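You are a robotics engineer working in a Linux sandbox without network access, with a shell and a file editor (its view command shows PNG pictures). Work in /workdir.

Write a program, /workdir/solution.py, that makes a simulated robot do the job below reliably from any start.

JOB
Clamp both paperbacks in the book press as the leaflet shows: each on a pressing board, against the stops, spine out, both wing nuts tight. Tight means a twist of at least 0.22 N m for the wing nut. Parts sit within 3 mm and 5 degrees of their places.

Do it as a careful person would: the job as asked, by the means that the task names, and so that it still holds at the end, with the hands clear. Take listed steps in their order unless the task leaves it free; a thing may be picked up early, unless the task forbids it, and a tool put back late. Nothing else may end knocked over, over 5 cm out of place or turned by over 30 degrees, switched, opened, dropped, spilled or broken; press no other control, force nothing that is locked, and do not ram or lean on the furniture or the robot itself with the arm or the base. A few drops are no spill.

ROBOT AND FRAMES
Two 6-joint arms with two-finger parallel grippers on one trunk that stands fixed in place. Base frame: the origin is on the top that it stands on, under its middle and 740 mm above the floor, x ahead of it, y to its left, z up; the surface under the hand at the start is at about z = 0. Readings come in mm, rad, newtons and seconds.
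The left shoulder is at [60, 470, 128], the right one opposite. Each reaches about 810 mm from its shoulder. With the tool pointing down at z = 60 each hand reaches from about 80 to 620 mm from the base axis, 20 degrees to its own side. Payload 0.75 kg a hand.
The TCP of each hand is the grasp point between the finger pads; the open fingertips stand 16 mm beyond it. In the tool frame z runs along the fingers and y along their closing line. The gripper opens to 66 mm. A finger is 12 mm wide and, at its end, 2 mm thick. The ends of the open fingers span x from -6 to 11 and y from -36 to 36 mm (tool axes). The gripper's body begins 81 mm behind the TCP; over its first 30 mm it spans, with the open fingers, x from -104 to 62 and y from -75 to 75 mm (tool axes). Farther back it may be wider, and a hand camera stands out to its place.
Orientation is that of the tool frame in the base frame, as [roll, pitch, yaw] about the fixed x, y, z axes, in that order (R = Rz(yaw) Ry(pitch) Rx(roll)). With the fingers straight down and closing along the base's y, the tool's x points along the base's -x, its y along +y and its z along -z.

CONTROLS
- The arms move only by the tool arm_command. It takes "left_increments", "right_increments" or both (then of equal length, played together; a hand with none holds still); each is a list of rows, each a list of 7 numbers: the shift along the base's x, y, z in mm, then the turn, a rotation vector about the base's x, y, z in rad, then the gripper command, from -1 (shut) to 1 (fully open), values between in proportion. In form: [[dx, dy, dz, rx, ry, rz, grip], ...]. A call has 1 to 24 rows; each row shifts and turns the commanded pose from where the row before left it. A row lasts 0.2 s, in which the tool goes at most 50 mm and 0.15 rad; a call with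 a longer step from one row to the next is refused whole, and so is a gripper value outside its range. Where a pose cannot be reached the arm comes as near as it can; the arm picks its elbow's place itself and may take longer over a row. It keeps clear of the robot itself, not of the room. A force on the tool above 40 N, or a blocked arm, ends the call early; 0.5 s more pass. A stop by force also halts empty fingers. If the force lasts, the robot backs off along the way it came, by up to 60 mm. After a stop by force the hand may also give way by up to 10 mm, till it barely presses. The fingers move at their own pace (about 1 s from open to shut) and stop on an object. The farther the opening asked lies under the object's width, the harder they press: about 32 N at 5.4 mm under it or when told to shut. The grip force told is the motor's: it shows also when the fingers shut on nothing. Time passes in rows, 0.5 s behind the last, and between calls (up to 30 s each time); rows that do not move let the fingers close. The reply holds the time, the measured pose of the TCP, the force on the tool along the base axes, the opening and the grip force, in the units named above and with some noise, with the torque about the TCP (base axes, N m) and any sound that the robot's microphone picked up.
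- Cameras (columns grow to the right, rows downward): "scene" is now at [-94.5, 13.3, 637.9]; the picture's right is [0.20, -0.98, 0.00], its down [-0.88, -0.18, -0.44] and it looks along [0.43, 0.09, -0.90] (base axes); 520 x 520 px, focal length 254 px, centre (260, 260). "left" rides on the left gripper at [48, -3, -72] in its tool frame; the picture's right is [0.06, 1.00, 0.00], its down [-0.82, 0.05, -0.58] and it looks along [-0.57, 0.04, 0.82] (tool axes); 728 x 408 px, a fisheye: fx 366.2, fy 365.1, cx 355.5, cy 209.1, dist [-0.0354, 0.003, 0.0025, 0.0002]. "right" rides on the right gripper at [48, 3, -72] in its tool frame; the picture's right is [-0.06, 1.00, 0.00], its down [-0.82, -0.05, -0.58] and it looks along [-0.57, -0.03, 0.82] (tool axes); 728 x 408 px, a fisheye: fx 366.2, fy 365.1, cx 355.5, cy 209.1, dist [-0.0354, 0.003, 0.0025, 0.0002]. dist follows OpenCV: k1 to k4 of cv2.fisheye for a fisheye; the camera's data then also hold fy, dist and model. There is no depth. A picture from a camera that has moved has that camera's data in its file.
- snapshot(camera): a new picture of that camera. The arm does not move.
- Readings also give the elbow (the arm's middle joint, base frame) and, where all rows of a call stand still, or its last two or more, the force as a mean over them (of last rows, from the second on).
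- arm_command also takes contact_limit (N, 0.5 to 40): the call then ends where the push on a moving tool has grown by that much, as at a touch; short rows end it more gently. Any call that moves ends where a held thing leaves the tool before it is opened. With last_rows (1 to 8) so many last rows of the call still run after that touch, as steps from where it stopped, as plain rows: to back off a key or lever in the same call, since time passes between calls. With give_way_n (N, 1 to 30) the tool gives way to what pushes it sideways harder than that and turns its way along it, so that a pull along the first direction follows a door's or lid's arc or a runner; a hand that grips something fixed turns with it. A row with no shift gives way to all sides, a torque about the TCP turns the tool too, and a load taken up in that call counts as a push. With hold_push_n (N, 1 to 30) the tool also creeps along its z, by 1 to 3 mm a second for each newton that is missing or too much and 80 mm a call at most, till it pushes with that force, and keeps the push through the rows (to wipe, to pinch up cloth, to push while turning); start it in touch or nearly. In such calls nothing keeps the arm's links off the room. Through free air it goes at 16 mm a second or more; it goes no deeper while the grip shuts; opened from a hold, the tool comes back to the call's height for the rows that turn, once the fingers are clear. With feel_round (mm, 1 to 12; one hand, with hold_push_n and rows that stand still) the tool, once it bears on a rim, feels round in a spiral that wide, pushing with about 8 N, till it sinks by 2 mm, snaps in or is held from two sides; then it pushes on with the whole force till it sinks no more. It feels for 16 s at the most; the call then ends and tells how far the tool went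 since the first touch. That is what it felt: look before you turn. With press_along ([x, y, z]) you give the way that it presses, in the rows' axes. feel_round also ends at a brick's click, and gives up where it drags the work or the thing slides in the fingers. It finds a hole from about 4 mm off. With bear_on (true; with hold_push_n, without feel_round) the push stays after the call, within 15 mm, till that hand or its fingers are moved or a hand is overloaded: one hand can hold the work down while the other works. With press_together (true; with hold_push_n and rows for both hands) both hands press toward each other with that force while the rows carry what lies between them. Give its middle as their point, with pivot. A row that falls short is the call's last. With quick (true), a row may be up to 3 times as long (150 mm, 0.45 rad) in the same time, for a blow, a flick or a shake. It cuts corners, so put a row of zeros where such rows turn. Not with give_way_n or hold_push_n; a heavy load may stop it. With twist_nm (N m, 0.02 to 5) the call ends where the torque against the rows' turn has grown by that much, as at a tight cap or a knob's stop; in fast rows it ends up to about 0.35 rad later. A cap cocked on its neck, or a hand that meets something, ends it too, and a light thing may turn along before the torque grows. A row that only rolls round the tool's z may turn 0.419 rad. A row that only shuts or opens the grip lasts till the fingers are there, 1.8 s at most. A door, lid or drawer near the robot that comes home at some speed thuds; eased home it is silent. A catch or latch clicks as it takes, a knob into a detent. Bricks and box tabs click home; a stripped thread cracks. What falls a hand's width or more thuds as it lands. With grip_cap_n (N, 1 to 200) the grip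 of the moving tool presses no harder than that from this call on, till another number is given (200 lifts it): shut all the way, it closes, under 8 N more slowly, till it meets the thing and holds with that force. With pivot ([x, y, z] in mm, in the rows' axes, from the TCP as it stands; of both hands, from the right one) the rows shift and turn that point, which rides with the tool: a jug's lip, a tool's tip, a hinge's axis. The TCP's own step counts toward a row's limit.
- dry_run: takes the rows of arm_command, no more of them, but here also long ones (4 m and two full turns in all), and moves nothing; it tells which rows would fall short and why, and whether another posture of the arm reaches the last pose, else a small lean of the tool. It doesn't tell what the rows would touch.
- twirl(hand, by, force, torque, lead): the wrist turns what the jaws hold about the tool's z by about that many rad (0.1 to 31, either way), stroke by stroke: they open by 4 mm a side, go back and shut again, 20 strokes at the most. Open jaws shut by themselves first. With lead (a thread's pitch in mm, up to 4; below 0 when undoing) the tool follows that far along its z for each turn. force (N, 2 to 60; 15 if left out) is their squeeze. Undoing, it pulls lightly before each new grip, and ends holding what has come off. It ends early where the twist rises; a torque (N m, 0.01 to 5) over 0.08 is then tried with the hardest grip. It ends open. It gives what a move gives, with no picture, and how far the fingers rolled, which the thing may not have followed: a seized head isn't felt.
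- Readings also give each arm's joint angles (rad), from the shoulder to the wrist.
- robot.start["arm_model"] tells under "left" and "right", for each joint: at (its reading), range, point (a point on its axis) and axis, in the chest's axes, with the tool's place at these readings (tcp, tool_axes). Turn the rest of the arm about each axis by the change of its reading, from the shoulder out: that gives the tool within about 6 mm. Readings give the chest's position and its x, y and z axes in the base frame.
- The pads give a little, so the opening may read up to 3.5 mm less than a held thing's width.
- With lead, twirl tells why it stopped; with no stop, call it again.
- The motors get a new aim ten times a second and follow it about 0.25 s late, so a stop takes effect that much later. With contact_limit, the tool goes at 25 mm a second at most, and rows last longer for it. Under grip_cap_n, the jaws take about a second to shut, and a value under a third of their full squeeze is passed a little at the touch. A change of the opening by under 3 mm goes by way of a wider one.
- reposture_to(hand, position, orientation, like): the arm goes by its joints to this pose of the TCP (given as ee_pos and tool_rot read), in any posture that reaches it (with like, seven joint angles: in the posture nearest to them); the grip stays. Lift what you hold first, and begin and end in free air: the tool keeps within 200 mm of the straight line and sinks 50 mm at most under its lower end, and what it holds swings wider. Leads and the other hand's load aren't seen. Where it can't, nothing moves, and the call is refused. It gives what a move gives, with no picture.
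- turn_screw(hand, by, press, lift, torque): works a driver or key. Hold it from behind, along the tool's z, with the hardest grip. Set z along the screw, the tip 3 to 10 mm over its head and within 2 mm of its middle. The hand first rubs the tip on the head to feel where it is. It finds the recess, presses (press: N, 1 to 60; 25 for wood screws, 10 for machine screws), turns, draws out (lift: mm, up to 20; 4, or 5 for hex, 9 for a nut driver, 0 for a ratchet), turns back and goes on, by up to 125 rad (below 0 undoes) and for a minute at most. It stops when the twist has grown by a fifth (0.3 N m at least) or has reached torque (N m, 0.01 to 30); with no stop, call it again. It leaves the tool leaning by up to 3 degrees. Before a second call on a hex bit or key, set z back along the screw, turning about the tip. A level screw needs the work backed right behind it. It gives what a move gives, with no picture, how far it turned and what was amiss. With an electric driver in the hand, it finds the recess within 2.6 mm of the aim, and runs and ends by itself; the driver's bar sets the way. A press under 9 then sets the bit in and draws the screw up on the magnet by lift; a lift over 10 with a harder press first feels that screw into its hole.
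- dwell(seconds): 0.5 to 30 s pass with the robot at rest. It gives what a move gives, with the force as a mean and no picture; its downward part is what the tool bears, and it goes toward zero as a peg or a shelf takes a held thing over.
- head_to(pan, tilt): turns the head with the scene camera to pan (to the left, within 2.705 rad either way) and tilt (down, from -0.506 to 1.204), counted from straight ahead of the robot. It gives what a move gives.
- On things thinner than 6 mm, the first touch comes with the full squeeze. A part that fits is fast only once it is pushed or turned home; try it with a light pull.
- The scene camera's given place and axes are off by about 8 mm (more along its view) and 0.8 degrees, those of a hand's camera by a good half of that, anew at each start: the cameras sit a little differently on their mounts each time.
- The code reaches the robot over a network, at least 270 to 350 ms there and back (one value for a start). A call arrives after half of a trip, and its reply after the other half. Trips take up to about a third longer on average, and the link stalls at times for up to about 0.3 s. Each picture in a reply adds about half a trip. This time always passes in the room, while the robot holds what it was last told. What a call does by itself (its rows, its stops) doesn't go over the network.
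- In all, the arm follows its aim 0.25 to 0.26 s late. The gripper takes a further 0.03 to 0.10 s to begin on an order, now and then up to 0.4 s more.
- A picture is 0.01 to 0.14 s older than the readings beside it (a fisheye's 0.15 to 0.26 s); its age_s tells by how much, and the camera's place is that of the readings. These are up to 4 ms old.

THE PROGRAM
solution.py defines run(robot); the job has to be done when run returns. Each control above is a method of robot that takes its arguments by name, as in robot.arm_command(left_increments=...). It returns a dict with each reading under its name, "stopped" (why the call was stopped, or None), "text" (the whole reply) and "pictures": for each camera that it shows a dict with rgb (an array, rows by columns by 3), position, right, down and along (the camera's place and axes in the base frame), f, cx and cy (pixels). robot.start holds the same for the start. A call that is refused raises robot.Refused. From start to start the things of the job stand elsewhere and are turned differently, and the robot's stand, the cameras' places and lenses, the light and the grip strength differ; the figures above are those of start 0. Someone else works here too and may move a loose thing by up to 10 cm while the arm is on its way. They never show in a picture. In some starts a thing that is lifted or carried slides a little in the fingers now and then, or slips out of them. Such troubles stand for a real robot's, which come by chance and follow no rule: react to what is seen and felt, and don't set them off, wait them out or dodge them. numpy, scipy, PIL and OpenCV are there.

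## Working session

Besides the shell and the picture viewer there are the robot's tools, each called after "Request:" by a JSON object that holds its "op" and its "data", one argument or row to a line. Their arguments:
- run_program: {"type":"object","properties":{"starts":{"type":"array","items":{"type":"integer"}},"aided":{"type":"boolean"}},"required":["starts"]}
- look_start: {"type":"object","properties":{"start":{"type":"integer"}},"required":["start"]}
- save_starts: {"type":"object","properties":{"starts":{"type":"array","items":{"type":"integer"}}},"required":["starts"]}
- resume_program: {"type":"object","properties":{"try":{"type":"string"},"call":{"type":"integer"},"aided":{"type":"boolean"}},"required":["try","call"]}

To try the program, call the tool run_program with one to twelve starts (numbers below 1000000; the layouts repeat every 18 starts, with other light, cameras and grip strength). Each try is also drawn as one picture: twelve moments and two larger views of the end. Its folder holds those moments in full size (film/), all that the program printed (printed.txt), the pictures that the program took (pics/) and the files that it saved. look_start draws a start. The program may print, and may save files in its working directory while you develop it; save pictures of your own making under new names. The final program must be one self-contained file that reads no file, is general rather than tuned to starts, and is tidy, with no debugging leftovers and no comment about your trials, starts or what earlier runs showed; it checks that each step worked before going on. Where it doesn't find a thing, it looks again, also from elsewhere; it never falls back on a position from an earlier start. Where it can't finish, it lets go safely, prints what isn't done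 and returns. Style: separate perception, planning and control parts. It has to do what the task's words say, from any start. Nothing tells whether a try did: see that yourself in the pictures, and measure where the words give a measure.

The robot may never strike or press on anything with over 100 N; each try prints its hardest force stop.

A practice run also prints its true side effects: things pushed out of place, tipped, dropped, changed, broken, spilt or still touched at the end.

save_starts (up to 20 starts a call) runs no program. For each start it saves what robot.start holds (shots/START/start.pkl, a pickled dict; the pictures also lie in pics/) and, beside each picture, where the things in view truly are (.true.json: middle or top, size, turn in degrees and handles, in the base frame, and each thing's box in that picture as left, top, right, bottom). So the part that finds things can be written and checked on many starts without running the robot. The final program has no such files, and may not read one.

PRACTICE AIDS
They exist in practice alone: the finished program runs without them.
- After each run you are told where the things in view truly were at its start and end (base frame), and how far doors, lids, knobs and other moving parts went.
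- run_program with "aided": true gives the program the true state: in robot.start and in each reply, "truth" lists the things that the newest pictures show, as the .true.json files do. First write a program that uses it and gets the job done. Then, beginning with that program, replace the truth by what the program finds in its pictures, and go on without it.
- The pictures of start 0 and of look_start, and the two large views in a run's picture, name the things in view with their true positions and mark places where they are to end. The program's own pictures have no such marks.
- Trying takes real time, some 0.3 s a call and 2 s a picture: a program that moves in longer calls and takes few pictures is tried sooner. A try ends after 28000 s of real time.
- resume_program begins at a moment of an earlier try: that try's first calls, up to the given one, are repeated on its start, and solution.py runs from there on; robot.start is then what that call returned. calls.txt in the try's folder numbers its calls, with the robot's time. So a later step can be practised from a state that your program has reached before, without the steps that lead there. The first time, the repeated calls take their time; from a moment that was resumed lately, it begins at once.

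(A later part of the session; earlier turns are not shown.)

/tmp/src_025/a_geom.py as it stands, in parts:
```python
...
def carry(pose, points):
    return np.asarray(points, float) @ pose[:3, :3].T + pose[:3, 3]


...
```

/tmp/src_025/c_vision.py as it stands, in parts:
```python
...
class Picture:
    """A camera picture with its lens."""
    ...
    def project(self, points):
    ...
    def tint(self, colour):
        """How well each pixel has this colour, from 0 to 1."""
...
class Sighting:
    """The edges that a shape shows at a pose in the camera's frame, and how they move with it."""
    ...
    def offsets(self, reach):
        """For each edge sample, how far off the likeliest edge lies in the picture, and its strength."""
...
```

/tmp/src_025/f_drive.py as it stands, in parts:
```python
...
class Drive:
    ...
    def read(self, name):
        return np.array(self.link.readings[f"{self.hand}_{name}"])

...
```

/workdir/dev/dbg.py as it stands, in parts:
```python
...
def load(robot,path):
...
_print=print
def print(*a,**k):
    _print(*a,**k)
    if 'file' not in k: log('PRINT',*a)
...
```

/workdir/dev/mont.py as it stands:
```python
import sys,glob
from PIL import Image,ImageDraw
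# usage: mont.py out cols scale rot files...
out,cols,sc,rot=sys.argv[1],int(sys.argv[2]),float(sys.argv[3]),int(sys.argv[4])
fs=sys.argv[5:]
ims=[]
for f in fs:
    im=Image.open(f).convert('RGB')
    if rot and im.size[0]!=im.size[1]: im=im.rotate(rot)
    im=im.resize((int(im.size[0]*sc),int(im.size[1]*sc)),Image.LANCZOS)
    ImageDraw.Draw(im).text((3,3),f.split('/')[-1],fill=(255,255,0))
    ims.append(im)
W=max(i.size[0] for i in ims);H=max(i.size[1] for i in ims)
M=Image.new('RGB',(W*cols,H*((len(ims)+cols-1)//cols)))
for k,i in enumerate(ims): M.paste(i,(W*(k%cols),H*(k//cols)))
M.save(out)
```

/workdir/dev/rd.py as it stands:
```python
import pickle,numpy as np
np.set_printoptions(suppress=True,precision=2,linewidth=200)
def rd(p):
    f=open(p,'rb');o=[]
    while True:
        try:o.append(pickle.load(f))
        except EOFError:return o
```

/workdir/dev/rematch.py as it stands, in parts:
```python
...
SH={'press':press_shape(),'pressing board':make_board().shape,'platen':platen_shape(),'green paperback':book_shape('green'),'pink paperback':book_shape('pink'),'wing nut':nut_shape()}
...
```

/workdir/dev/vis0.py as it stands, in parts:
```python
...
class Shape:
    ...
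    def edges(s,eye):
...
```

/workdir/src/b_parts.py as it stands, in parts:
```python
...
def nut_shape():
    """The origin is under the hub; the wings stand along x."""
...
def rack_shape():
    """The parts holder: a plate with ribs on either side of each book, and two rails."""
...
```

View /tmp/m.png

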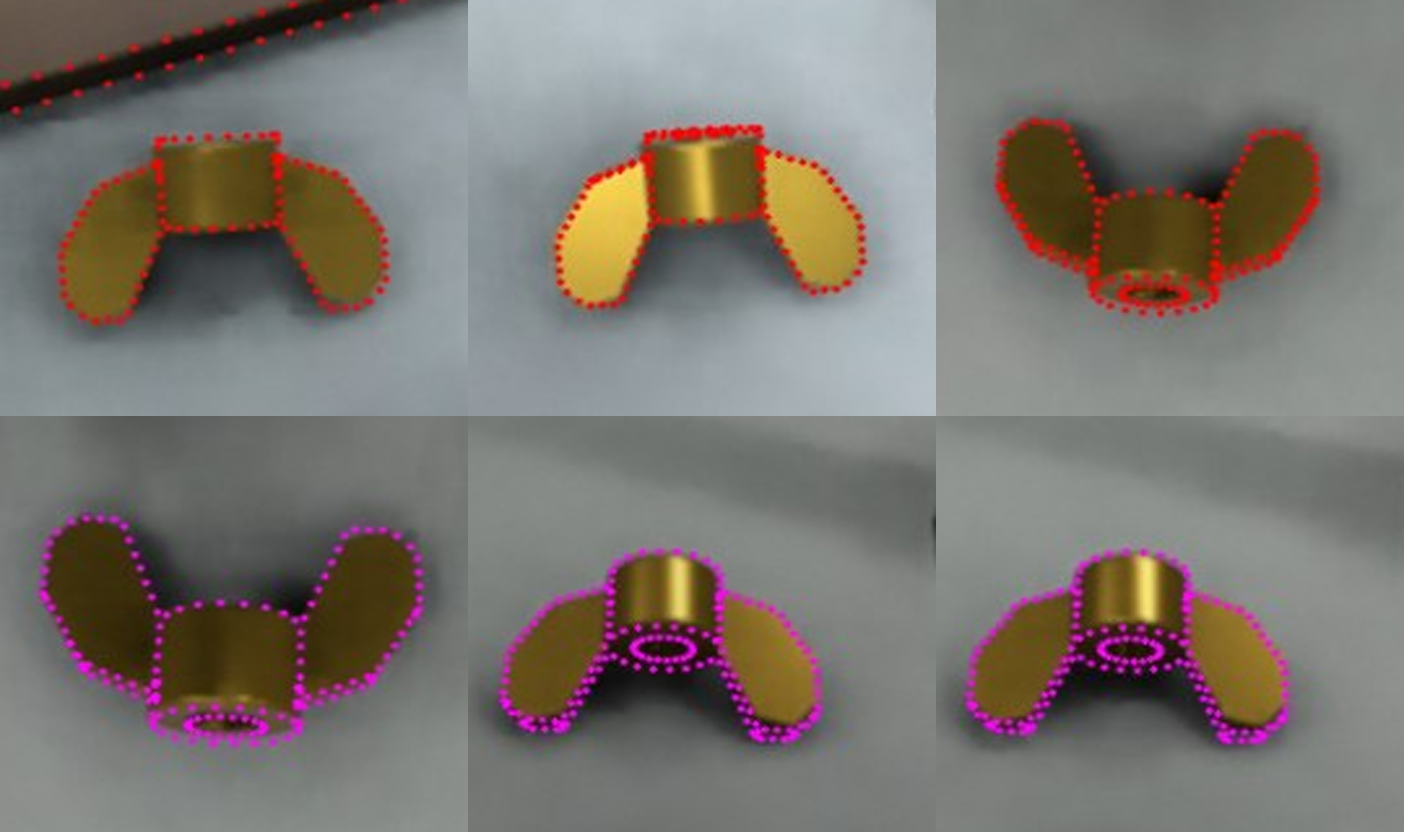

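```bash
cd /workdir && cat dev/rematch.py; cat > /tmp/m.py <<'EOF'
exec(open('/workdir/dev/plan_test.py').read())
def recs(d):
    f=open(d+'/matches.pkl','rb')
    while True:
        try: yield pickle.load(f)
        except EOFError: break
by={}
for r in recs('/workdir/runs/027_start47'):
    if r['colour']=='brass' and not r['what'] and r['name']!='scene' and 490<r['n']<670: by.setdefault(r['n'],[]).append(r)
for n,rs in by.items():
    rs.sort(key=lambda r:-r['share']*r['contrast']*min(r['count'],90))
    _print(n,rs[0]['name'][0],' | '.join('%3d %.2f %.2f @%s %.1f'%(r['count'],r['share'],r['contrast'],np.round(carry(r['pose'],12*Z)).astype(int),r['pose'][2,2]) for r in rs[:3]))
EOF
python /tmp/m.py | cut -c1-190 | head -50; ls runs/027_start47/pics | sed -n '100,104p'
```

```text
import os,sys,glob,json;exec(open('/workdir/dev/rd.py').read())
os.makedirs('/tmp/w',exist_ok=True);os.chdir('/tmp/w');exec(open('/workdir/solution.py').read());match=_match
from PIL import Image
SH={'press':press_shape(),'pressing board':make_board().shape,'platen':platen_shape(),'green paperback':book_shape('green'),'pink paperback':book_shape('pink'),'wing nut':nut_shape()}
def cases(run):
    R='/workdir/runs/'+run;P=[f for f in sorted(glob.glob(R+'/pics/*.png'),key=lambda f:int(os.path.basename(f).split('_')[0])) if not os.path.basename(f).startswith('000')]
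    for m in rd(R+'/matches.pkl'):
        if m['what'] is None: continue
        f=P[m['k']-1];assert m['name'] in os.path.basename(f);d=json.load(open(f[:-4]+'.json'));d=d.get('camera',d) if isinstance(d.get('camera'),dict) else d;d['rgb']=np.array(Image.open(f).convert('RGB'))
        p=Picture(d,m['white']);p.clear=np.float32(np.unpackbits(m['clear'])[:p.clear.size].reshape(p.clear.shape));p.name=m['name'];p.n=m['n'];sc=[]
        for b,T in m['screens']: s=Shape();s.boxes=b;sc.append((s,T))
        yield m,p,SH[m['what']],sc
if __name__=='__main__':
  for run in sys.argv[1:]:
    t=time.time();n=0;A=[]
    for m,p,sh,sc in cases(run):
        f=match(p,sh,m['expected'],m['cov'],sc);mid=shift(sh.bounds.mean(0));n+=1;A.append((m['share'],f.share))
        d0,d1=(tw(inverse(m['expected']@mid)@T@mid) for T in(m['pose'],f.pose))
        if abs(f.share-m['share'])>.06 or np.abs(d0-d1).max()>1.5: print(m['n'],m['name'],m['what'][:8],'%d %.2f'%(m['count'],m['share']),d0,'-> %d %.2f'%(f.count,f.share),d1)
    print(run,n,np.mean(A,0).round(3).tolist(),'%.2f s each'%((time.time()-t)/n))
493 r 153 0.69 0.49 @[  5  -7 211] 0.6 | 153 0.70 0.44 @[  5  -7 209] 0.6 | 153 0.70 0.43 @[  5  -7 208] 0.6
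498 r 153 0.58 0.48 @[  6  -7 204] 0.6 | 153 0.65 0.41 @[  6  -7 201] 0.6 | 153 0.62 0.33 @[  6  -7 198] 0.6
503 r 153 0.67 0.45 @[  7  -7 206] 0.7 | 155 0.68 0.39 @[  7  -7 205] 0.6 | 153 0.68 0.32 @[  7  -7 201] 0.6
508 r 153 0.68 0.46 @[  5  -4 198] 0.6 | 153 0.57 0.24 @[  5  -3 190] 0.6 | 152 0.36 0.26 @[  1  -6 176] -1.0
512 l  18 0.83 0.37 @[-124  111  441] 0.6 |  26 0.81 0.26 @[-118  110  438] 0.4 |  25 0.48 0.39 @[-134  120  454] -0.8
515 l  78 0.81 0.42 @[ 11 -31 220] -0.8 |  77 0.83 0.40 @[ 11 -31 220] -0.8 |  89 0.34 0.19 @[ 15 -36 225] 0.3
518 r 115 0.51 0.30 @[171 235 485] -0.8 | 136 0.52 0.29 @[135 195 402] -0.8 | 113 0.62 0.23 @[170 236 498] 0.4
521 r  12 1.00 0.17 @[ 324 -118  241] -0.0 |  34 0.59 0.06 @[ 321 -113  245] 0.9 |  32 0.56 0.06 @[ 297 -104  228] 0.9
524 l  38 0.50 0.51 @[-228  245  409] -0.8 |  32 0.59 0.32 @[-224  239  406] -0.8 |  23 0.43 0.59 @[-224  237  397] -0.8
529 r 141 0.75 0.34 @[ -2 173 460] 0.5 | 143 0.71 0.31 @[ -2 171 454] 0.5 | 141 0.59 0.27 @[ -3 160 427] 0.5
534 r 153 0.69 0.44 @[  3  -5 206] 0.6 | 153 0.59 0.25 @[  3  -4 196] 0.6 | 152 0.38 0.34 @[  2  -7 201] -1.0
539 r 153 0.67 0.51 @[  7  -8 221] 0.6 | 153 0.69 0.47 @[  7  -8 219] 0.6 | 153 0.55 0.20 @[  7  -7 204] 0.6
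544 r 153 0.60 0.57 @[  5  -7 216] 0.6 | 153 0.61 0.47 @[  5  -7 211] 0.6 | 150 0.35 0.36 @[  3  -9 200] -1.0
549 r 155 0.69 0.50 @[  6  -8 217] 0.6 | 153 0.67 0.46 @[  6  -8 214] 0.6 | 153 0.57 0.26 @[  6  -7 204] 0.6
552 l   0 0.00 0.00 @[-136  107  458] -0.8 |   0 0.00 0.00 @[-133  112  465] 0.6 |   0 0.00 0.00 @[-138  114  462] 0.8
555 l 129 0.84 0.48 @[ 10 -30 216] -0.8 | 126 0.79 0.46 @[ 10 -30 217] -0.8 | 130 0.78 0.45 @[ 10 -30 216] -0.8
558 r 144 0.67 0.29 @[166 243 503] 0.5 | 136 0.55 0.31 @[134 201 406] -0.8 | 138 0.54 0.28 @[174 239 504] 0.4
561 r  10 0.90 0.25 @[ 298 -142  202] 0.8 |  13 0.46 0.28 @[ 304 -101  229] 0.7 |   8 1.00 0.12 @[ 328 -155  217] 0.8
564 l  23 0.74 0.43 @[-226  238  406] -0.8 |  26 0.77 0.28 @[-228  240  411] -0.8 |  38 0.66 0.22 @[-236  277  472] -0.8
569 r 141 0.75 0.29 @[ -5 173 457] 0.4 | 143 0.72 0.28 @[ -5 170 449] 0.5 | 147 0.45 0.37 @[ -2 175 443] -0.8
578 r 153 0.67 0.51 @[  1  -7 231] 0.6 | 153 0.67 0.47 @[  2  -7 230] 0.6 | 153 0.54 0.22 @[  2  -6 218] 0.6
583 r 153 0.64 0.51 @[  4  -6 222] 0.6 | 160 0.64 0.43 @[  4  -6 219] 0.6 | 159 0.54 0.26 @[  4  -5 208] 0.6
588 r 153 0.67 0.49 @[  5  -9 217] 0.7 | 155 0.66 0.44 @[  5  -9 216] 0.6 | 153 0.56 0.26 @[  5  -8 204] 0.6
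593 r 153 0.69 0.46 @[  5  -6 200] 0.7 | 153 0.69 0.44 @[  5  -6 200] 0.6 | 153 0.54 0.22 @[  5  -5 189] 0.6
596 l  17 1.00 0.49 @[-118   94  402] 0.7 |  23 1.00 0.34 @[-128  103  437] 0.7 |  16 0.94 0.48 @[-124  101  432] 0.6
599 l  71 0.77 0.40 @[ 11 -33 218] -0.8 |  70 0.77 0.40 @[ 11 -33 218] -0.8 | 110 0.51 0.30 @[ 10 -31 211] -0.8
602 r 113 0.61 0.27 @[169 235 494] 0.4 | 144 0.52 0.25 @[159 220 453] -0.8 | 140 0.50 0.24 @[178 234 500] 0.4
605 r  21 0.62 0.30 @[ 322 -155  213] 0.8 |  37 0.59 0.17 @[ 319 -118  242] 0.4 |  36 0.58 0.15 @[ 302 -110  229] 0.4
608 l  22 0.68 0.52 @[-229  238  406] -0.8 |  26 0.69 0.40 @[-225  234  397] -0.8 |  15 0.87 0.55 @[-248  271  467] -0.8
613 r 141 0.74 0.30 @[ -9 170 456] 0.5 | 142 0.56 0.26 @[ -9 159 428] 0.5 | 120 0.45 0.23 @[ -9 164 420] -0.8
618 r 153 0.68 0.52 @[  2  -9 209] 0.6 | 153 0.65 0.43 @[  2  -9 206] 0.6 | 153 0.58 0.32 @[  2  -8 201] 0.6
623 r 155 0.68 0.50 @[  5 -11 222] 0.6 | 153 0.67 0.46 @[  5 -11 219] 0.6 | 153 0.58 0.24 @[  5 -10 208] 0.6
628 r 153 0.68 0.49 @[  3  -7 201] 0.6 | 153 0.66 0.44 @[  3  -7 198] 0.6 | 153 0.57 0.25 @[  4  -6 191] 0.6
633 r 153 0.60 0.52 @[  5  -8 203] 0.6 | 153 0.54 0.17 @[  5  -7 183] 0.6 | 150 0.34 0.23 @[  0  -8 173] -1.0
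636 l  23 0.70 0.27 @[-126  107  438] 0.4 |  15 0.67 0.40 @[-118   95  398] 0.5 |  15 0.67 0.16 @[-139  103  425] -0.8
639 l 130 0.85 0.45 @[  9 -29 212] -0.8 | 132 0.83 0.43 @[  9 -29 212] -0.8 |  78 0.76 0.46 @[  9 -30 218] -0.8
642 r 116 0.56 0.31 @[158 221 449] -0.8 | 115 0.56 0.30 @[159 223 453] -0.8 | 138 0.55 0.27 @[177 238 501] 0.3
645 r  22 0.50 0.37 @[ 264 -102  198] -0.8 |  19 0.58 0.29 @[ 312 -126  240] -0.8 |  12 1.00 0.26 @[ 297 -113  224] -0.0
648 l  36 0.75 0.24 @[-211  240  413] -0.8 |  22 0.68 0.43 @[-228  238  410] -0.8 |  21 0.67 0.41 @[-226  235  407] -0.8
651 l   0 0.00 0.00 @[-339  -42  278] -0.8 |   0 0.00 0.00 @[-340  -42  279] -0.8 |   0 0.00 0.00 @[-339  -37  277] -0.8
657 r 155 0.66 0.51 @[  3 -10 210] 0.6 | 153 0.54 0.20 @[  4  -9 195] 0.6 | 152 0.36 0.27 @[ -1 -11 184] -1.0
662 r 153 0.69 0.48 @[  3 -10 217] 0.6 | 153 0.71 0.41 @[  3  -9 214] 0.6 | 153 0.61 0.22 @[  3  -8 202] 0.6
669 l 155 0.61 0.52 @[ -7 -30 132] -0.6 | 155 0.60 0.52 @[ -7 -30 132] -0.6 | 158 0.61 0.49 @[ -7 -30 132] -0.7
183_left.png
188_left.json
188_left.png
190_left.json
190_left.png
```

```bash
cd /workdir && cat > dev/n4.py <<'EOF'
import sys;args=sys.argv[1:];__name__='x'
exec(open('/workdir/dev/rematch.py').read())
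SH['parts holder']=rack_shape()
rng=np.random.default_rng(0);C=[]
for run in sorted(os.path.basename(d) for d in glob.glob('/workdir/runs/027_start*')+glob.glob('/workdir/runs/025_start*')):
    R='/workdir/runs/'+run
    if not os.path.exists(R+'/matches.pkl'): continue
    P=[f for f in sorted(glob.glob(R+'/pics/*.png'),key=lambda f:int(os.path.basename(f).split('_')[0])) if not os.path.basename(f).startswith('000')]
    ms={m['k']:m for m in rd(R+'/matches.pkl') if m['what']=='wing nut' and m['name']!='scene' and m['count']>70 and m['share']>0.45 and m['contrast']>0.25}
    ms=list(ms.values());ms=ms[:4]+[ms[i] for i in rng.permutation(len(ms))[:5]]+([m for m in ms if 450<m['n']<700][:8] if run.endswith('47') else [])
    for m in ms:
        f=P[m['k']-1];d=json.load(open(f[:-4]+'.json'));d=d.get('camera',d) if isinstance(d.get('camera'),dict) else d;d['rgb']=np.array(Image.open(f).convert('RGB'))
        p=Picture(d,m['white']);p.clear=np.float32(np.unpackbits(m['clear'])[:p.clear.size].reshape(p.clear.shape));p.tint('brass');p.colours=None
        C.append((m,p,run))
print(len(C))
# mean signed offset per edge sample
sh=nut_shape();acc=collections.defaultdict(list)
for m,p,run in C:
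    s=Sighting(p,sh,m['pose']);o,st=s.offsets(2.5);mm=np.linalg.norm(m['pose'][:3,3])/366
    px=p.project(carry(m['pose'],sh.edges[:,:3]))
    for a,b,c,out,cl in zip(s.pixels,o,st,s.outline,s.clear):
        if cl: acc[int(np.linalg.norm(px-a,axis=1).argmin())].append((b*mm,c,out,abs(b)<1 and c>.2))
def group(e):
    x,y,z=e[:3];r=np.hypot(x,y)
    if r<5: return 'hole z%.0f'%z
    if abs(r-8)<.2 and abs(e[5])<.1 and (z<.1 or abs(z-11.6)<.05): return 'hub rim z%.0f'%z
    if abs(r-8)<.1 and abs(e[5])>.9: return 'hub side'
    if abs(e[4])>.9: return 'wing across'
    return 'wing %4.1f %4.1f'%(round(abs(x)/1)*1,round(z/1)*1)
G=collections.defaultdict(list)
for i,v in acc.items(): G[group(sh.edges[i])]+=v
for g in sorted(G):
    v=np.array(G[g],float);o=v[v[:,2]>0];i=v[v[:,2]==0]
    f=lambda v:'n %4d off %5.2f hit %.2f'%(len(v),np.average(v[:,0],weights=v[:,1]+1e-6),v[:,3].mean()) if len(v) else ''
    print('%-16s outline %-28s inner %s'%(g,f(o),f(i)))
EOF
OMP_NUM_THREADS=1 python dev/n4.py | head -60
```

```text
170
hole z0          outline                              inner n  256 off -0.27 hit 0.50
hole z12         outline                              inner n 2963 off  0.06 hit 0.82
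hub rim z0       outline n 1216 off -0.06 hit 0.64    inner n  150 off -0.11 hit 0.48
hub rim z12      outline n 1462 off  0.14 hit 0.84    inner n 1074 off  0.22 hit 0.73
hub side         outline n 1668 off -0.07 hit 0.57    inner n 1074 off  0.13 hit 0.47
wing  8.0 13.0   outline n  319 off  0.04 hit 0.96    inner n  272 off  0.27 hit 0.51
wing  9.0  3.0   outline n  210 off -0.08 hit 0.83    inner n   29 off -0.00 hit 0.86
wing  9.0 14.0   outline n  323 off  0.05 hit 0.96    inner n  272 off  0.21 hit 0.62
wing 10.0  4.0   outline n  217 off -0.05 hit 0.88    inner n   29 off -0.07 hit 0.90
wing 10.0 16.0   outline n  323 off  0.02 hit 0.92    inner n  272 off  0.15 hit 0.74
wing 11.0 18.0   outline n  324 off -0.04 hit 0.96    inner n  272 off  0.11 hit 0.78
wing 11.0 20.0   outline n  323 off -0.07 hit 0.96    inner n  272 off  0.10 hit 0.80
wing 12.0  4.0   outline n  225 off -0.08 hit 0.88    inner n   29 off  0.09 hit 0.90
wing 12.0 21.0   outline n  323 off -0.11 hit 0.92    inner n  272 off  0.11 hit 0.82
wing 13.0 23.0   outline n  323 off -0.29 hit 0.66    inner n  272 off -0.00 hit 0.64
wing 14.0  5.0   outline n  226 off -0.05 hit 0.90    inner n   29 off  0.17 hit 0.90
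wing 14.0 24.0   outline n  360 off -0.28 hit 0.61    inner n  282 off  0.03 hit 0.70
wing 15.0  6.0   outline n  227 off -0.04 hit 0.93    inner n   29 off  0.19 hit 0.83
wing 16.0 24.0   outline n  357 off -0.11 hit 0.86    inner n  278 off -0.02 hit 0.86
wing 17.0  7.0   outline n  240 off -0.06 hit 0.96    inner n   28 off  0.24 hit 0.57
wing 17.0  8.0   outline n  239 off -0.03 hit 0.96    inner n   28 off  0.27 hit 0.57
wing 17.0 24.0   outline n  344 off  0.05 hit 0.93    inner n  252 off -0.03 hit 0.84
wing 18.0  9.0   outline n  240 off  0.00 hit 0.95    inner n   28 off  0.30 hit 0.68
wing 19.0 11.0   outline n  207 off  0.01 hit 0.95    inner n   28 off  0.33 hit 0.57
wing 19.0 23.0   outline n  294 off -0.07 hit 0.89    inner n  219 off  0.09 hit 0.84
wing 20.0 12.0   outline n  198 off  0.00 hit 0.93    inner n   28 off  0.46 hit 0.50
wing 21.0 14.0   outline n  200 off -0.00 hit 0.94    inner n   28 off  0.28 hit 0.61
wing 21.0 22.0   outline n  288 off -0.07 hit 0.94    inner n  219 off  0.14 hit 0.76
wing 22.0 15.0   outline n  246 off -0.07 hit 0.96    inner n   56 off  0.16 hit 0.79
wing 22.0 17.0   outline n  246 off -0.05 hit 0.98    inner n   56 off  0.12 hit 0.80
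wing 22.0 19.0   outline n  246 off -0.04 hit 0.98    inner n   56 off  0.11 hit 0.84
wing 22.0 20.0   outline n  246 off -0.05 hit 0.99    inner n   56 off  0.11 hit 0.82
wing across      outline n  731 off -0.12 hit 0.73    inner n 1254 off  0.08 hit 0.74
```

```bash
cd /workdir && grep -n "" runs/027_start47/log.txt | awk -F'[][]' '$2>740' | grep -vE "SCAN|see scene|EXAMINE \[\('wing ', \[23[0-9], 10[0-9], 134\], -?[0-9]*, np.float64\(1.0\)\)\]" | cut -c1-230 | head -40
```

```text
639:[744] PRINT Trouble: the wing nut isn't to be seen.
640:[744] CLEAR left at [443.7 260.8 195.6]  F [14.6 -6.6  1.9] T [-0.17 -0.04  0.01] gap 65.8 0.2
641:[747] CLEAR right at [ 263.6 -495.8  302.2]  F [4.6 0.3 1.4] T [-0.03 -0.11 -0.02] gap 66.0 0.0
650:[763] EXAMINE [('wing ', [233, 103, 134], -178, np.float64(1.0)), ('wing ', [110, -85, 8], 119, np.float64(-0.53))]
651:[763] PLAN wing nut places 0 0.1s None
655:[766] PLAN wing nut places 3311 2.8s ('right', 'grasp', [10], 'via', array([  70. , -150. ,   12.5,   36.6,  136.7,   83.8]))
656:[769]  see right wing nut OK (152 0.70 0.50) (154 0.68 0.48) chi 4 d [ 1.9  0.8  0.5  0.2  0.1 -0.3] at [110.1 -86.4   8.2] yaw 119.2 up [ 42.7  22.6 -30.9] 
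657:[769]  see right parts holder OK (252 0.82 0.78) chi 1 d [ 0.1  0.1  0.3 -0.1 -0.2 -0. ] at [ 355.6 -153.4   15.2] yaw -89.8 up [-0.3  0.  57.3] 
658:[771]  see right wing nut OK (154 0.70 0.53) (154 0.71 0.47) chi 1 d [-0.1 -0.3  0.1 -0.4  0.4 -0.1] at [110.1 -86.3   8. ] yaw 119.4 up [ 42.7  22.9 -30.7] 
659:[771]  see right parts holder OK (119 0.67 0.48) chi 3 d [ 0.  -0.4 -0.1  0.1 -0.3 -0. ] at [ 355.5 -153.4   15.2] yaw -89.8 up [-0.4  0.1 57.3] 
660:[773]  see right wing nut OK (154 0.66 0.54) (154 0.70 0.52) chi 2 d [ 0.3  0.7  0.1 -0.7  0.1  0.1] at [110.2 -86.3   8.2] yaw 119.5 up [ 42.8  23.1 -30.3] 
661:[773]  see right parts holder FAIL (104 0.42 0.39) chi 5 d [ 0.5  0.3  0.5 -0.2  0.1 -0. ] at [ 355.5 -153.4   15.2] yaw -89.8 up [-0.4  0.1 57.3] 
662:[777]  see right wing nut OK (128 0.64 0.43) (128 0.65 0.41) chi 1 d [-0.2  0.2 -0.3 -2.1  0.9  0.6] at [109.3 -89.6  41.6] yaw 120.1 up [ 43.2  24.1 -28.9] held [-0.4  0.6  0.2 -2.1  1.1  0.8]
663:[777] hold right at [116.6 -84.8  50.4]  F [-0.9 -2.  -9.5] T [ 0.43 -0.06  0.01] gap 41.9 33.1
664:[779]  see right wing nut OK (128 0.63 0.40) (127 0.68 0.36) chi 0 d [ 0.   0.2 -0.2  0.   0.1  0.4] at [  74.6 -137.2   52.5] yaw 150.0 up [ 25.4  44.5 -25.6] held [-0.4  0.7  0.1 -2.   1.2  1. ]
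665:[779] hold right at [  78.5 -130.    61.7]  F [ 0.7 15.2 -0.7] T [-0.4   0.1  -0.05] gap 41.9 33.0
666:[784]  see right wing nut OK (154 0.73 0.49) (154 0.75 0.49) chi 7 d [ 0.3  1.1  0.6  2.2 -0.  -0.4] at [  74.2 -140.1    7.7] yaw 150.2 up [ 25.1  43.6 -27.5] 
667:[784] PLAN wing nut places 0 0.1s ('left', 'grasp', [11], 'final', array([412.2,  88.2, 129. ,   0.1,  -0.3, -34.7]))
668:[789]  see left wing nut OK (140 0.78 0.53) chi 3 d [-2.1 -0.9  1.  -0.3 -0.5 -0.2] at [  75.  -140.5    7.4] yaw 150.0 up [ 25.4  43.5 -27.4] 
669:[789]  see left parts holder OK (117 0.75 0.53) chi 2 d [-1.8 -0.1 -0.1  0.   0.   0.3] at [ 355.4 -153.5   15.2] yaw -89.8 up [-0.4  0.1 57.3] 
670:[791]  see left wing nut OK (144 0.60 0.41) (148 0.68 0.42) chi 2 d [ 0.3 -0.1  0.5  0.2 -0.5  0. ] at [  75.1 -140.9    7.4] yaw 149.7 up [ 25.6  43.3 -27.5] 
671:[791]  see left parts holder OK (42 0.74 0.37) chi 4 d [ 0.1 -0.1  0.   0.2 -0.3  0.5] at [ 355.4 -153.5   15.1] yaw -89.8 up [-0.4  0.1 57.3] 
672:[793]  see left wing nut OK (144 0.58 0.39) (156 0.65 0.37) chi 1 d [-0.2  0.2  0.5  0.6 -0.2 -0.2] at [  75.2 -140.5    7.5] yaw 149.7 up [ 25.6  43.2 -27.6] 
673:[793]  see left parts holder FAIL (14 0.71 0.70) chi 1 d [ 0.   0.1  0.4 -0.1  0.1 -0. ] at [ 355.4 -153.5   15.1] yaw -89.8 up [-0.4  0.1 57.3] 
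674:[798] STOPPED arm_command stopped in row 9 (left hand): the held thing left the tool; the commanded pose is now the measured one
675:[798] PRINT Trouble: the left hand was stopped in row 9 (left hand): the held thing left the tool; the commanded pose is now the measured one.
676:[798] CLEAR left at [  78.7 -122.1   44.2]  F [-2.1  9.  -1.7] T [-0.31 -0.15  0.15] gap 0.3 17.1
677:[802] CLEAR right at [ 263.2 -496.3  305.6]  F [-1.   1.2 -2.7] T [-0.07 -0.2  -0.01] gap 56.8 0.0
704:[868] PRINT Trouble: the wing nut isn't to be seen.
705:[868] CLEAR left at [444.3 260.6 194.6]  F [ 17.7 -10.    6. ] T [ 0.16  0.39 -0.06] gap 66.0 0.1
706:[871] CLEAR right at [ 264.6 -495.2  300.6]  F [ 3.4 -1.   2.3] T [-0.04 -0.01  0.  ] gap 65.9 0.1
707:[872] STEP 8 park t 2570.8 cpu 522
708:[872] SAVED step8 call 872
709:[873] PRINT Not done: screw on the second wing nut, tighten the wing nuts.
```

```bash
cd /workdir && for s in 46 49; do echo == $s; grep -n "" runs/027_start$s/log.txt | awk '/STEP 5/{p=1} p' | grep -vE "see .* (press|pressing board|green paperback|pink paperback|wing nut|parts holder) |hold " | sed -e 's/np.float64//g' -e 's/  */ /g' | cut -c1-200 | head -64; done
```

```text
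== 46
267:[252] STEP 5 fit_plate t 568.5 cpu 81
268:[252] SAVED step5 call 252
269:[252] PLAN platen places 0 0.0s None
271:[255] see scene platen OK (319 0.95 0.91) chi 0 d [ 0.1 0.7 1.3 -0. -0.3 0.2] at [ 268.7 -173.8 41.8] yaw 89.5 up [-1.8 1.2 57.3] 
273:[255] SCAN [('press', [249, 80, 66], 0), ('plate', [269, -174, 42], 90), ('wing ', [341, -262, 24], -114), ('parts', [356, -173, 15], -90), ('leafl', [594, 236, 133], -80)]
274:[255] PLAN platen places 172 0.1s ('right', 'grasp', [3], 'via', array([ 100., -120., 0., 0., 0., 60.]))
275:[258] see right platen OK (148 0.94 0.94) chi 3 d [ 0.6 2. 3.3 1.1 -0.5 0.4] at [ 267. -173.2 44.8] yaw 89.9 up [-0.9 0.7 57.3] 
276:[260] see right platen OK (133 0.82 0.94) chi 2 d [ 0.7 -0.5 0.7 -0.1 -0.2 0.1] at [ 267. -173.1 45. ] yaw 89.9 up [-1. 0.6 57.3] 
277:[262] see right platen OK (129 0.89 0.91) chi 1 d [ 0.2 0.1 0.3 -0. -0.1 0. ] at [ 266.9 -173.1 45.1] yaw 89.9 up [-1. 0.6 57.3] 
278:[266] see right platen OK (83 0.87 0.69) chi 0 d [ 0.1 0.6 -0.6 -0.2 -0.5 -0.4] at [ 264.3 -176.8 76.7] yaw 89.6 up [-0.4 1.5 57.3] held [ 1.1 0.4 0.8 -0.5 -0.5 0. ]
280:[269] see right platen OK (84 0.83 0.54) chi 2 d [-0.4 -0.1 0. 0.3 -0.1 0. ] at [ 101.4 -117.1 67.7] yaw 59.9 up [-0.1 -1.5 57.3] held [ 0.9 0.4 0.8 -0.3 -0.6 0. ]
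282:[274] see right platen OK (133 0.85 0.94) chi 4 d [-0.1 -0.8 1.6 1. 0.6 0.1] at [ 99.7 -119.1 21.5] yaw 60.1 up [ 1. -0. 57.3] 
283:[274] PLAN platen places 0 0.0s ('left', 'grasp', [5], 'final', array([ 249.3, 80.3, 110.9, -0.3, -0.3, -179.8]))
284:[279] see left platen OK (137 0.90 0.98) chi 7 d [-0.2 3.1 2.2 0.1 0.1 0.1] at [ 99.1 -118.2 22. ] yaw 60.2 up [ 1. 0. 57.3] 
285:[281] see left platen OK (134 0.87 0.97) chi 2 d [-0.3 0.7 0.4 0.3 -0. 0. ] at [ 99. -118.2 22. ] yaw 60.2 up [ 1.1 -0. 57.3] 
286:[283] see left platen OK (130 0.80 0.95) chi 2 d [ 0.3 -0.2 0.7 0.2 0.2 0. ] at [ 99. -118.1 22.1] yaw 60.2 up [ 1.1 -0. 57.3] 
287:[288] see left platen OK (74 0.72 0.96) (74 0.72 0.96) chi 1 d [-0.6 0.1 0.5 -1.7 0. -0.1] at [ 99.1 -115.4 45.1] yaw 60.0 up [-0.1 -1. 57.3] held [ 0.1 -0.6 0.8 -1.9 0.1 -0.4]
290:[289] PRINT Trouble: the left hand has no free way.
291:[289] CLEAR left at [ 99.6 -116.1 59.3] F [ 0.2 -0.7 -12. ] T [-0.41 -0.02 0.08] gap 21.5 33.2
292:[292] see left platen OK (74 0.76 0.94) chi 0 d [-0. 0. -0. 0. -0. 0.] at [ 99.7 -116.9 74.1] yaw 60.3 up [-0.2 -0.5 57.3] held [ 0.1 -0.6 0.8 -1.9 0.1 -0.4]
299:[292] CLEAR right at [ 268.4 -500. 310.4] F [ 2.6 -1.5 0.6] T [-0.04 0.1 -0.03] gap 50.5 0.1
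300:[293] PLAN platen places 0 0.0s ('left', 'grasp', [], 'final', array([ 250.1, 80.6, 110.7, -0.2, -0.2, -179.8]))
302:[294] PRINT Trouble: the left hand has no free way.
303:[294] CLEAR left at [ 100.1 -118. 90.2] F [ 0.3 -3.1 -9.4] T [-0.34 0.04 0.09] gap 21.5 32.5
304:[297] see left platen OK (74 0.76 0.85) chi 0 d [-0.2 0. 0. 0.1 -0.1 0. ] at [ 97.9 -118.1 102.6] yaw 59.7 up [ 0.2 -0.4 57.3] held [ 0. -0.6 0.8 -1.8 0. -0.3]
311:[297] CLEAR right at [ 268.3 -499.6 310.7] F [ 1.8 -1.4 0.8] T [-0.06 0.01 -0.01] gap 50.5 0.1
312:[298] PLAN platen places 0 0.0s ('left', 'grasp', [], 'final', array([ 250.1, 80.6, 110.7, -0.2, -0.2, -179.8]))
314:[299] PRINT Trouble: the left hand has no free way.
315:[299] CLEAR left at [ 99.1 -119.1 119.5] F [ -0.2 1.3 -11. ] T [-0.38 0.05 0.04] gap 21.5 32.7
316:[302] see left platen OK (74 0.73 0.75) (74 0.74 0.75) chi 0 d [-0. 0. -0. 0. -0. 0.] at [ 100.2 -118.7 131.8] yaw 60.2 up [-0.1 -0. 57.3] held [ 0. -0.5 0.8 -1.8 0. -0.3]
323:[302] CLEAR right at [ 268.3 -499.6 310.7] F [2.6 0.2 1.2] T [-0.01 0.01 0.01] gap 50.5 0.1
324:[303] PLAN platen places 0 0.0s ('left', 'grasp', [], 'final', array([ 250.2, 80.6, 110.6, -0.2, -0.2, -179.8]))
326:[304] PRINT Trouble: the left hand has no free way.
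327:[304] CLEAR left at [ 100.7 -119.5 147. ] F [-1. 7.7 -7.8] T [-0.35 -0.15 0.04] gap 21.5 32.8
328:[307] see left platen OK (73 0.73 0.92) (71 0.76 0.81) chi 0 d [-0.1 0. 0. 0.1 -0. 0. ] at [ 99.8 -110.9 160.5] yaw 60.7 up [-0.1 -0.1 57.3] held [ 0. -0.5 0.8 -1.8 0. -0.3]
335:[307] CLEAR right at [ 268. -499.2 311.1] F [ 0.5 0.3 -0.1] T [-0.01 0.02 -0.01] gap 50.5 0.1
338:[312] SCAN [('press', [250, 80, 66], 0), ('wing ', [341, -261, 26], -113), ('parts', [357, -172, 15], -90), ('leafl', [594, 236, 133], -80)]
339:[312] PLAN platen places 0 0.1s ('left', 'grasp', [], 'final', array([ 40., 180., 0., 0., 0., 30.]))
340:[315] see left platen OK (74 0.82 0.94) chi 1 d [ 0.1 0. -0.1 0.1 0. 0. ] at [ 38.4 182. 59.9] yaw 29.9 up [-0.2 -0.4 57.3] held [ 0. -0.5 0.8 -1.8 0. -0.3]
342:[320] see left platen OK (129 0.86 0.97) chi 2 d [ 0.8 -0.4 1.2 0.4 0.6 0.8] at [ 40.2 177.2 21.3] yaw 30.8 up [ 0.6 -0.1 57.3] 
343:[320] STEP 6 park t 712.5 cpu 107
344:[320] SAVED step6 call 320
345:[321] PRINT Not done: put on the platen, screw on the first wing nut, screw on the second wing nut, tighten the wing nuts.
== 49
281:[266] STEP 5 fit_plate t 639.1 cpu 86
282:[266] SAVED step5 call 266
283:[266] PLAN platen places 0 0.0s None
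285:[270] see scene platen OK (319 0.97 0.93) chi 0 d [ 0.4 -0.2 0.1 0.2 -0. 0. ] at [ 272.4 -171.1 43.9] yaw -90.1 up [-0. 0.3 57.3] 
287:[270] SCAN [('press', [267, 148, 66], 38), ('plate', [272, -171, 44], -90), ('wing ', [375, -201, 17], 75), ('parts', [360, -171, 15], -90), ('leafl', [650, 164, 133], -85)]
288:[270] PLAN platen places 284 0.1s ('right', 'grasp', [3], 'via', array([130., -90., 0., 0., 0., 90.]))
289:[274] see right platen OK (148 0.95 0.88) chi 6 d [-1.2 -1.1 1.7 0.4 0.2 0.3] at [ 272.2 -170.8 44.4] yaw -90.0 up [-0.1 0.3 57.3] 
290:[276] see right platen OK (136 0.84 0.98) chi 0 d [-0.4 0.4 -0.1 -0. 0.1 -0. ] at [ 272.2 -170.8 44.3] yaw -90.0 up [-0.1 0.2 57.3] 
291:[278] see right platen OK (129 0.89 0.94) chi 14 d [-0.4 -0.6 -0.2 0.9 0. 0.1] at [ 272.1 -170.7 44.3] yaw -90.0 up [-0.2 0.2 57.3] 
292:[282] see right platen OK (89 0.92 0.95) chi 0 d [-0.3 -0.4 -0. 0.6 0.1 0. ] at [ 270.1 -172.4 78.5] yaw -89.9 up [-0.3 0.9 57.3] held [-0.2 -0.3 0.9 0.5 0.2 -0.1]
294:[285] see right platen OK (91 0.92 0.94) chi 0 d [ 0. -0. -0. -0. -0. -0.] at [131.4 -86.7 66.2] yaw 90.6 up [-0.1 -0.7 57.3] held [-0.2 -0.3 0.9 0.4 0.2 -0.1]
296:[290] see right platen OK (133 0.87 0.99) chi 3 d [-0.1 1.8 1.6 -0.8 0.1 0. ] at [128.9 -89.8 21.5] yaw 90.0 up [-0.7 0.1 57.3] 
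297:[290] PLAN platen places 0 0.0s ('left', 'grasp', [9], 'final', array([ 266.9, 148. , 110.8, -0.2, 0.1, -142.4]))
298:[295] see left platen OK (157 0.93 1.00) chi 14 d [-2. -1.4 1.8 1.3 0. 0.3] at [129.4 -90.9 21.8] yaw 90.1 up [-0.1 0.1 57.3] 
299:[297] see left platen OK (135 0.87 0.98) chi 6 d [-0.6 0.8 0.5 -0.6 -0.2 0.2] at [129.1 -91.1 21.9] yaw 90.2 up [-0.3 0.1 57.3] 
300:[300] see left platen OK (114 0.84 0.95) chi 5 d [-0.7 0.4 0.5 -0.5 -0.1 0.1] at [129.1 -91.2 21.9] yaw 90.2 up [-0.4 0. 57.3] 
301:[304] see left platen OK (84 0.85 0.97) chi 0 d [ 0.2 0.4 -0.4 -0.1 0.1 0. ] at [128. -87.6 47.5] yaw 90.2 up [-0.5 -1.5 57.3] held [ 1.1 0.4 1.9 -0.1 0.3 -0.1]
304:[308] see left platen OK (84 0.81 0.94) chi 0 d [ 0.1 0. 0.1 -0.1 0. 0. ] at [302.5 88.3 193.7] yaw -147.2 up [-0.4 1.9 57.3] held [ 1.2 0.4 1.9 -0.2 0.3 -0.1]
311:[308] in press platen [ -1.3 -77.8 177.2 0.7 2.4 179.8] holes [176.5 177.9]
312:[310] see left platen OK (85 0.76 0.93) chi 1 d [ 0.3 0.1 0.1 -0.2 0.1 -0. ] at [220.3 218.1 180.1] yaw -147.1 up [-0.2 0.4 57.3] held [ 1.3 0.3 1.9 -0.3 0.3 -0.1]
319:[310] in press platen [ -0.2 75.6 162.7 -0.2 0.6 180. ] holes [162.9 162.5]
320:[312] see left platen OK (86 0.74 0.99) (86 0.73 0.98) chi 1 d [ 0.4 0. 0.1 -0.1 0.1 -0. ] at [260.6 154.5 161.8] yaw -147.2 up [ 0.2 0. 57.3] held [ 1.4 0.3 2. -0.3 0.4 -0.1]
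327:[312] in press platen [ -0.9 0.5 144.4 0.1 -0.3 179.9] holes [144.3 144.4]
328:[318] see left platen OK (76 0.71 0.97) (79 0.80 0.98) chi 6 d [ 0.6 0. 0. 0.1 -3.4 -0.7] at [262. 155.3 150. ] yaw -147.3 up [ 2.7 1.9 57.2] held [ 3.3 0.4 2. -0.2 -3. -0.8]
335:[318] in press platen [ -0.4 0.4 132.6 5. 0.1 179.7] holes [127.6 137.6]
336:[324] see left platen OK (78 0.73 0.98) (82 0.76 0.98) chi 3 d [ 0.3 -0. 0. 0.1 -3.1 0.1] at [261.5 155. 149.9] yaw -147.4 up [ 2.8 1.9 57.2] held [ 4.9 0.4 2.1 -0.2 -6.1 -0.7]
343:[324] in press platen [ -1.1 0.4 132.5 5.1 -0. 179.7] holes [127.4 137.6]
344:[330] see left platen OK (83 0.73 0.99) (83 0.73 0.99) chi 9 d [-0. -0.3 0. 0.3 -4.5 0.5] at [261.6 155.7 148.8] yaw -147.9 up [ 4. 2.4 57.1] held [ 6.5 0.2 2.4 0. -10.6 -0.2]
351:[330] in press platen [ -1. 1. 131.4 7. -0.2 179.1] holes [124.3 138.4]
352:[336] see left platen OK (83 0.69 0.94) (85 0.71 0.94) chi 11 d [ 0.3 0.1 -0. 0.2 -3.8 -1.2] at [261.1 155.3 149.1] yaw -147.7 up [ 3.3 2.2 57.2] held [ 8.2 0.4 2.8 0.3 -14.3 -1.3]
359:[336] in press platen [ -1.4 0.9 131.7 5.9 0. 179.3] holes [125.7 137.7]
360:[342] see left platen OK (84 0.81 0.91) chi 15 d [ 0.2 -0.3 0. 0.1 -4.8 1.1] at [262.8 153.1 148. ] yaw -146.4 up [ 4.3 2.6 57.1] held [ 10.1 0.2 3.3 0.2 -19.1 -0.3]
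367:[342] in press platen [ -1.6 -1.8 130.7 -7.6 0.4 -179.1] holes [123. 138.3]
368:[348] see left platen OK (74 0.78 0.96) chi 26 d [ 0.3 0.2 -0. 0.5 -2.2 -2.1] at [259.5 157.5 151.2] yaw -149.4 up [ 1.7 1.9 57.2] held [ 11.1 0.5 3.7 1. -21.2 -2.3]
375:[348] in press platen [ -1. 3.5 133.8 3.5 1. 177.7] holes [130.2 137.3]
376:[353] see left platen OK (76 0.93 0.92) chi 9 d [ 0.1 -0.1 -0.2 0.3 -3.7 1. ] at [260.5 152.8 149.3] yaw -146.4 up [ 2.9 2.4 57.2] held [ 12.5 0.5 4.1 1.1 -24.9 -1.3]
383:[353] in press platen [ -3.2 -1.1 131.9 -5.7 -0.6 -179.2] holes [126.2 137.6]
384:[359] see left platen OK (76 0.87 0.91) chi 4 d [ 0.3 -0.2 0.1 -0.2 -2.4 0.6] at [261.8 153.4 151.1] yaw -146.9 up [ 2.2 1.8 57.2] held [ 13.5 0.3 4.7 0.7 -27.3 -0.8]
391:[359] in press platen [ -1.4 -1.1 133.7 -4.2 -0.3 -179.8] holes [129.5 137.9]
392:[365] see left platen OK (75 0.88 0.92) chi 20 d [ 0.8 -0.2 -0. -0.6 -3.4 1.7] at [263.3 152.1 150.1] yaw -147.0 up [ 3.2 1.7 57.2] held [ 15.4 -0.1 5.7 -0.2 -30.7 0.6]
399:[365] in press platen [ -1.2 -2.8 132.7 -5.5 0.6 -179.9] holes [127.3 138.2]
400:[371] see left platen OK (51 0.88 0.88) chi 9 d [ 1.1 0. 0.2 -0.1 -5.9 -0.1] at [262.6 152.7 146.7] yaw -146.4 up [ 5.4 2.9 57. ] held [ 18.1 -0.1 7.6 -0.3 -36.6 0.5]
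407:[371] in press platen [ -2.4 -1.8 129.3 -9.3 0.9 -179.1] holes [120. 138.7]
408:[377] see left platen OK (51 0.88 0.66) chi 8 d [ 0.1 0.1 0.1 0.3 -3.6 -0.8] at [259.5 156.7 149.1] yaw -148.8 up [ 3.4 2.3 57.2] held [ 19.2 0. 8.6 0.2 -40.1 -0.1]
415:[377] in press platen [ -2.1 2.9 131.7 6.1 0.1 178.2] holes [125.5 137.8]
416:[383] see left platen OK (60 0.82 0.34) chi 29 d [ 0.3 0.2 -0. 0.2 -6.3 -1.9] at [260.3 155.8 148.3] yaw -148.2 up [ 5.7 3.2 56.9] held [ 21.1 0.4 10.4 1.2 -46.4 -2. ]
423:[383] in press platen [ -2.8 2. 131. 10. -0.7 178.6] holes [120.9 141. ]
424:[389] see left platen OK (56 0.88 0.15) chi 10 d [-0. -0.1 -0.1 0.4 -3.2 1.2] at [259.7 152. 150.4] yaw -147.1 up [ 2.9 2. 57.2] held [ 21.9 0.5 11.2 1.1 -49.5 -0.9]
431:[389] in press platen [ -4.2 -1.1 133. 5.2 0.1 179.9] holes [127.7 138.2]
432:[395] see left platen FAIL (39 0.31 -0.04) (17 0.35 -0.04) chi 2 d [-0.5 -0.1 -0.2 0.1 -1.7 0.2] at [260.6 154. 149.2] yaw -146.2 up [ 0.1 0.3 57.3] held [ 21.9 0.5 11.2 1.1 -49.5 -0.9]
439:[395] in press platen [ -1.1 0. 131.8 -0.1 -0.3 -179.1] holes [131.7 131.9]
440:[397] see left platen FAIL (37 0.38 -0.06) (37 0.38 -0.06) chi 1 d [-0.5 -0.3 -0.2 0.1 -1.8 -0. ] at [260.5 153.9 148.5] yaw -146.0 up [-0.1 0.9 57.3] held [ 21.9 0.5 11.2 1.1 -49.5 -0.9]
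447:[397] in press platen [ -1.4 -0.2 131.1 -0.4 -1.2 -178.9] holes [130.6 131.5]
448:[403] see left platen FAIL (10 0.40 0.01) (43 0.35 0.02) chi 2 d [ 0.1 0.4 0.1 0.3 -3.4 0.5] at [261.4 150.4 149.6] yaw -147.4 up [ 0.2 -0. 57.3] held [ 21.9 0.5 11.2 1.1 -49.5 -0.9]
455:[403] in press platen [ -2.4 -3.3 132.1 -0. -0.2 179.7] holes [132.1 132.1]
456:[405] see left platen FAIL (14 0.29 0.39) (48 0.38 0.04) chi 2 d [ 0.3 0.3 0.2 0.3 -3.9 0.6] at [261.9 150.3 149.2] yaw -147.5 up [-0. 0.5 57.3] held [ 21.9 0.5 11.2 1.1 -49.5 -0.9]
463:[405] in press platen [ -2.2 -3.8 131.8 0.1 0.5 179.6] holes [131.7 131.9]
464:[411] see left platen FAIL (42 0.38 0.06) (27 0.30 0.02) chi 3 d [ 0.9 0.2 -2.3 1. -2.4 0.4] at [257.3 156.6 150.6] yaw -146.7 up [ 0.4 0.4 57.3] held [ 21.9 0.5 11.2 1.1 -49.5 -0.9]
471:[411] in press platen [ -2.7 4.1 133.1 -0.6 -0.1 -179.6] holes [132.5 133.8]
472:[411] PRINT Trouble: the platen doesn't go on the studs.
473:[411] CLEAR left at [253.4 154.1 162.4] F [ 1.5 -9. -3.8] T [ 0.19 -0.19 -0.04] gap 22.3 24.7
474:[414] see left platen FAIL (46 0.37 -0.01) (66 0.23 -0.02) chi 3 d [-0.1 -0.1 -2.7 -0.3 -2.5 0.7] at [254.6 160.5 175.1] yaw -145.4 up [ 1. 0.4 57.3] held [ 21.9 0.5 11.2 1.1 -49.5 -0.9]
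481:[414] in press platen [ -3.1 8.8 157.7 -1.4 0.4 -178.3] holes [156.3 159.1]
482:[414] CLEAR right at [ 259.7 -497.6 308. ] F [-0.7 -0.1 -0.1] T [ 0. 0.01 -0.03] gap 49.5 0.2
```

```bash
cd /workdir && python dev/mont.py /tmp/m.png 2 1.0 0 runs/027_start49/ov_03{08,10,12,18,30,71}_left.jpg; sed -n 320,335p runs/027_start49/log.txt | cut -c1-190; ls runs/027_start49/film
```

```text
[312]  see left platen OK (86 0.74 0.99) (86 0.73 0.98) chi 1 d [ 0.4  0.   0.1 -0.1  0.1 -0. ] at [260.6 154.5 161.8] yaw -147.2 up [ 0.2  0.  57.3] held [ 1.4  0.3  2.  -0.3  0.4 -0.1]
[312]  see left press FAIL (0 0.00 0.00) chi 0 d [-0. -0.  0.  0.  0.  0.] at [261.5 154.3  62.9] yaw 32.9 up [ 0.1  0.1 57.3] 
[312]  see left pressing board FAIL (0 0.00 0.00) chi 0 d [-0. -0. -0.  0.  0.  0.] at [260.7 154.2  50.9] yaw 32.7 up [ 0.3 -0.1 57.3] 
[312]  see left green paperback FAIL (0 0.00 0.00) chi 0 d [0. 0. 0. 0. 0. 0.] at [265.6 149.5  65.3] yaw 32.5 up [ 0.3  0.1 57.3] 
[312]  see left pressing board FAIL (0 0.00 0.00) chi 0 d [-0. -0. -0.  0.  0.  0.] at [262.6 154.5  80.4] yaw 33.4 up [ 0.1  0.2 57.3] 
[312]  see left pink paperback FAIL (0 0.00 0.00) chi 0 d [0. 0. 0. 0. 0. 0.] at [265.3 150.4  93.1] yaw 32.8 up [ 0.2  0.1 57.3] 
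[312] hold left at [261.8 155.8 174.9]  F [-7.4 13.4 -8.3] T [-0.16 -0.24 -0.03] gap 21.4 25.0
[312]    in press platen [ -0.9   0.5 144.4   0.1  -0.3 179.9] holes [144.3 144.4]
[318]  see left platen OK (76 0.71 0.97) (79 0.80 0.98) chi 6 d [ 0.6  0.   0.   0.1 -3.4 -0.7] at [262.  155.3 150. ] yaw -147.3 up [ 2.7  1.9 57.2] held [ 3.3  0.4  2.  -0.2 -3.  -0.8]
[318]  see left press FAIL (0 0.00 0.00) chi 0 d [-0.  0.  0.  0.  0.  0.] at [261.5 154.3  62.9] yaw 32.9 up [ 0.1  0.1 57.3] 
[318]  see left pressing board FAIL (0 0.00 0.00) chi 0 d [0. 0. 0. 0. 0. 0.] at [260.7 154.2  50.9] yaw 32.7 up [ 0.3 -0.1 57.3] 
[318]  see left green paperback FAIL (0 0.00 0.00) chi 0 d [0. 0. 0. 0. 0. 0.] at [265.6 149.5  65.3] yaw 32.5 up [ 0.3  0.1 57.3] 
[318]  see left pressing board FAIL (0 0.00 0.00) chi 0 d [0. 0. 0. 0. 0. 0.] at [262.5 154.5  80.4] yaw 33.4 up [ 0.1  0.2 57.3] 
[318]  see left pink paperback FAIL (0 0.00 0.00) chi 0 d [0. 0. 0. 0. 0. 0.] at [265.3 150.4  93.1] yaw 32.8 up [ 0.2  0.1 57.3] 
[318] hold left at [263.6 157.1 163. ]  F [ 2.2 -3.4  0.8] T [ 0.09  0.09 -0.11] gap 21.4 24.8
[318]    in press platen [ -0.4   0.4 132.6   5.    0.1 179.7] holes [127.6 137.6]
00_0s.png
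01_50s.png
02_102s.png
03_164s.png
04_235s.png
05_318s.png
06_433s.png
07_592s.png
08_728s.png
09_897s.png
10_998s.png
11_1050s.png
```

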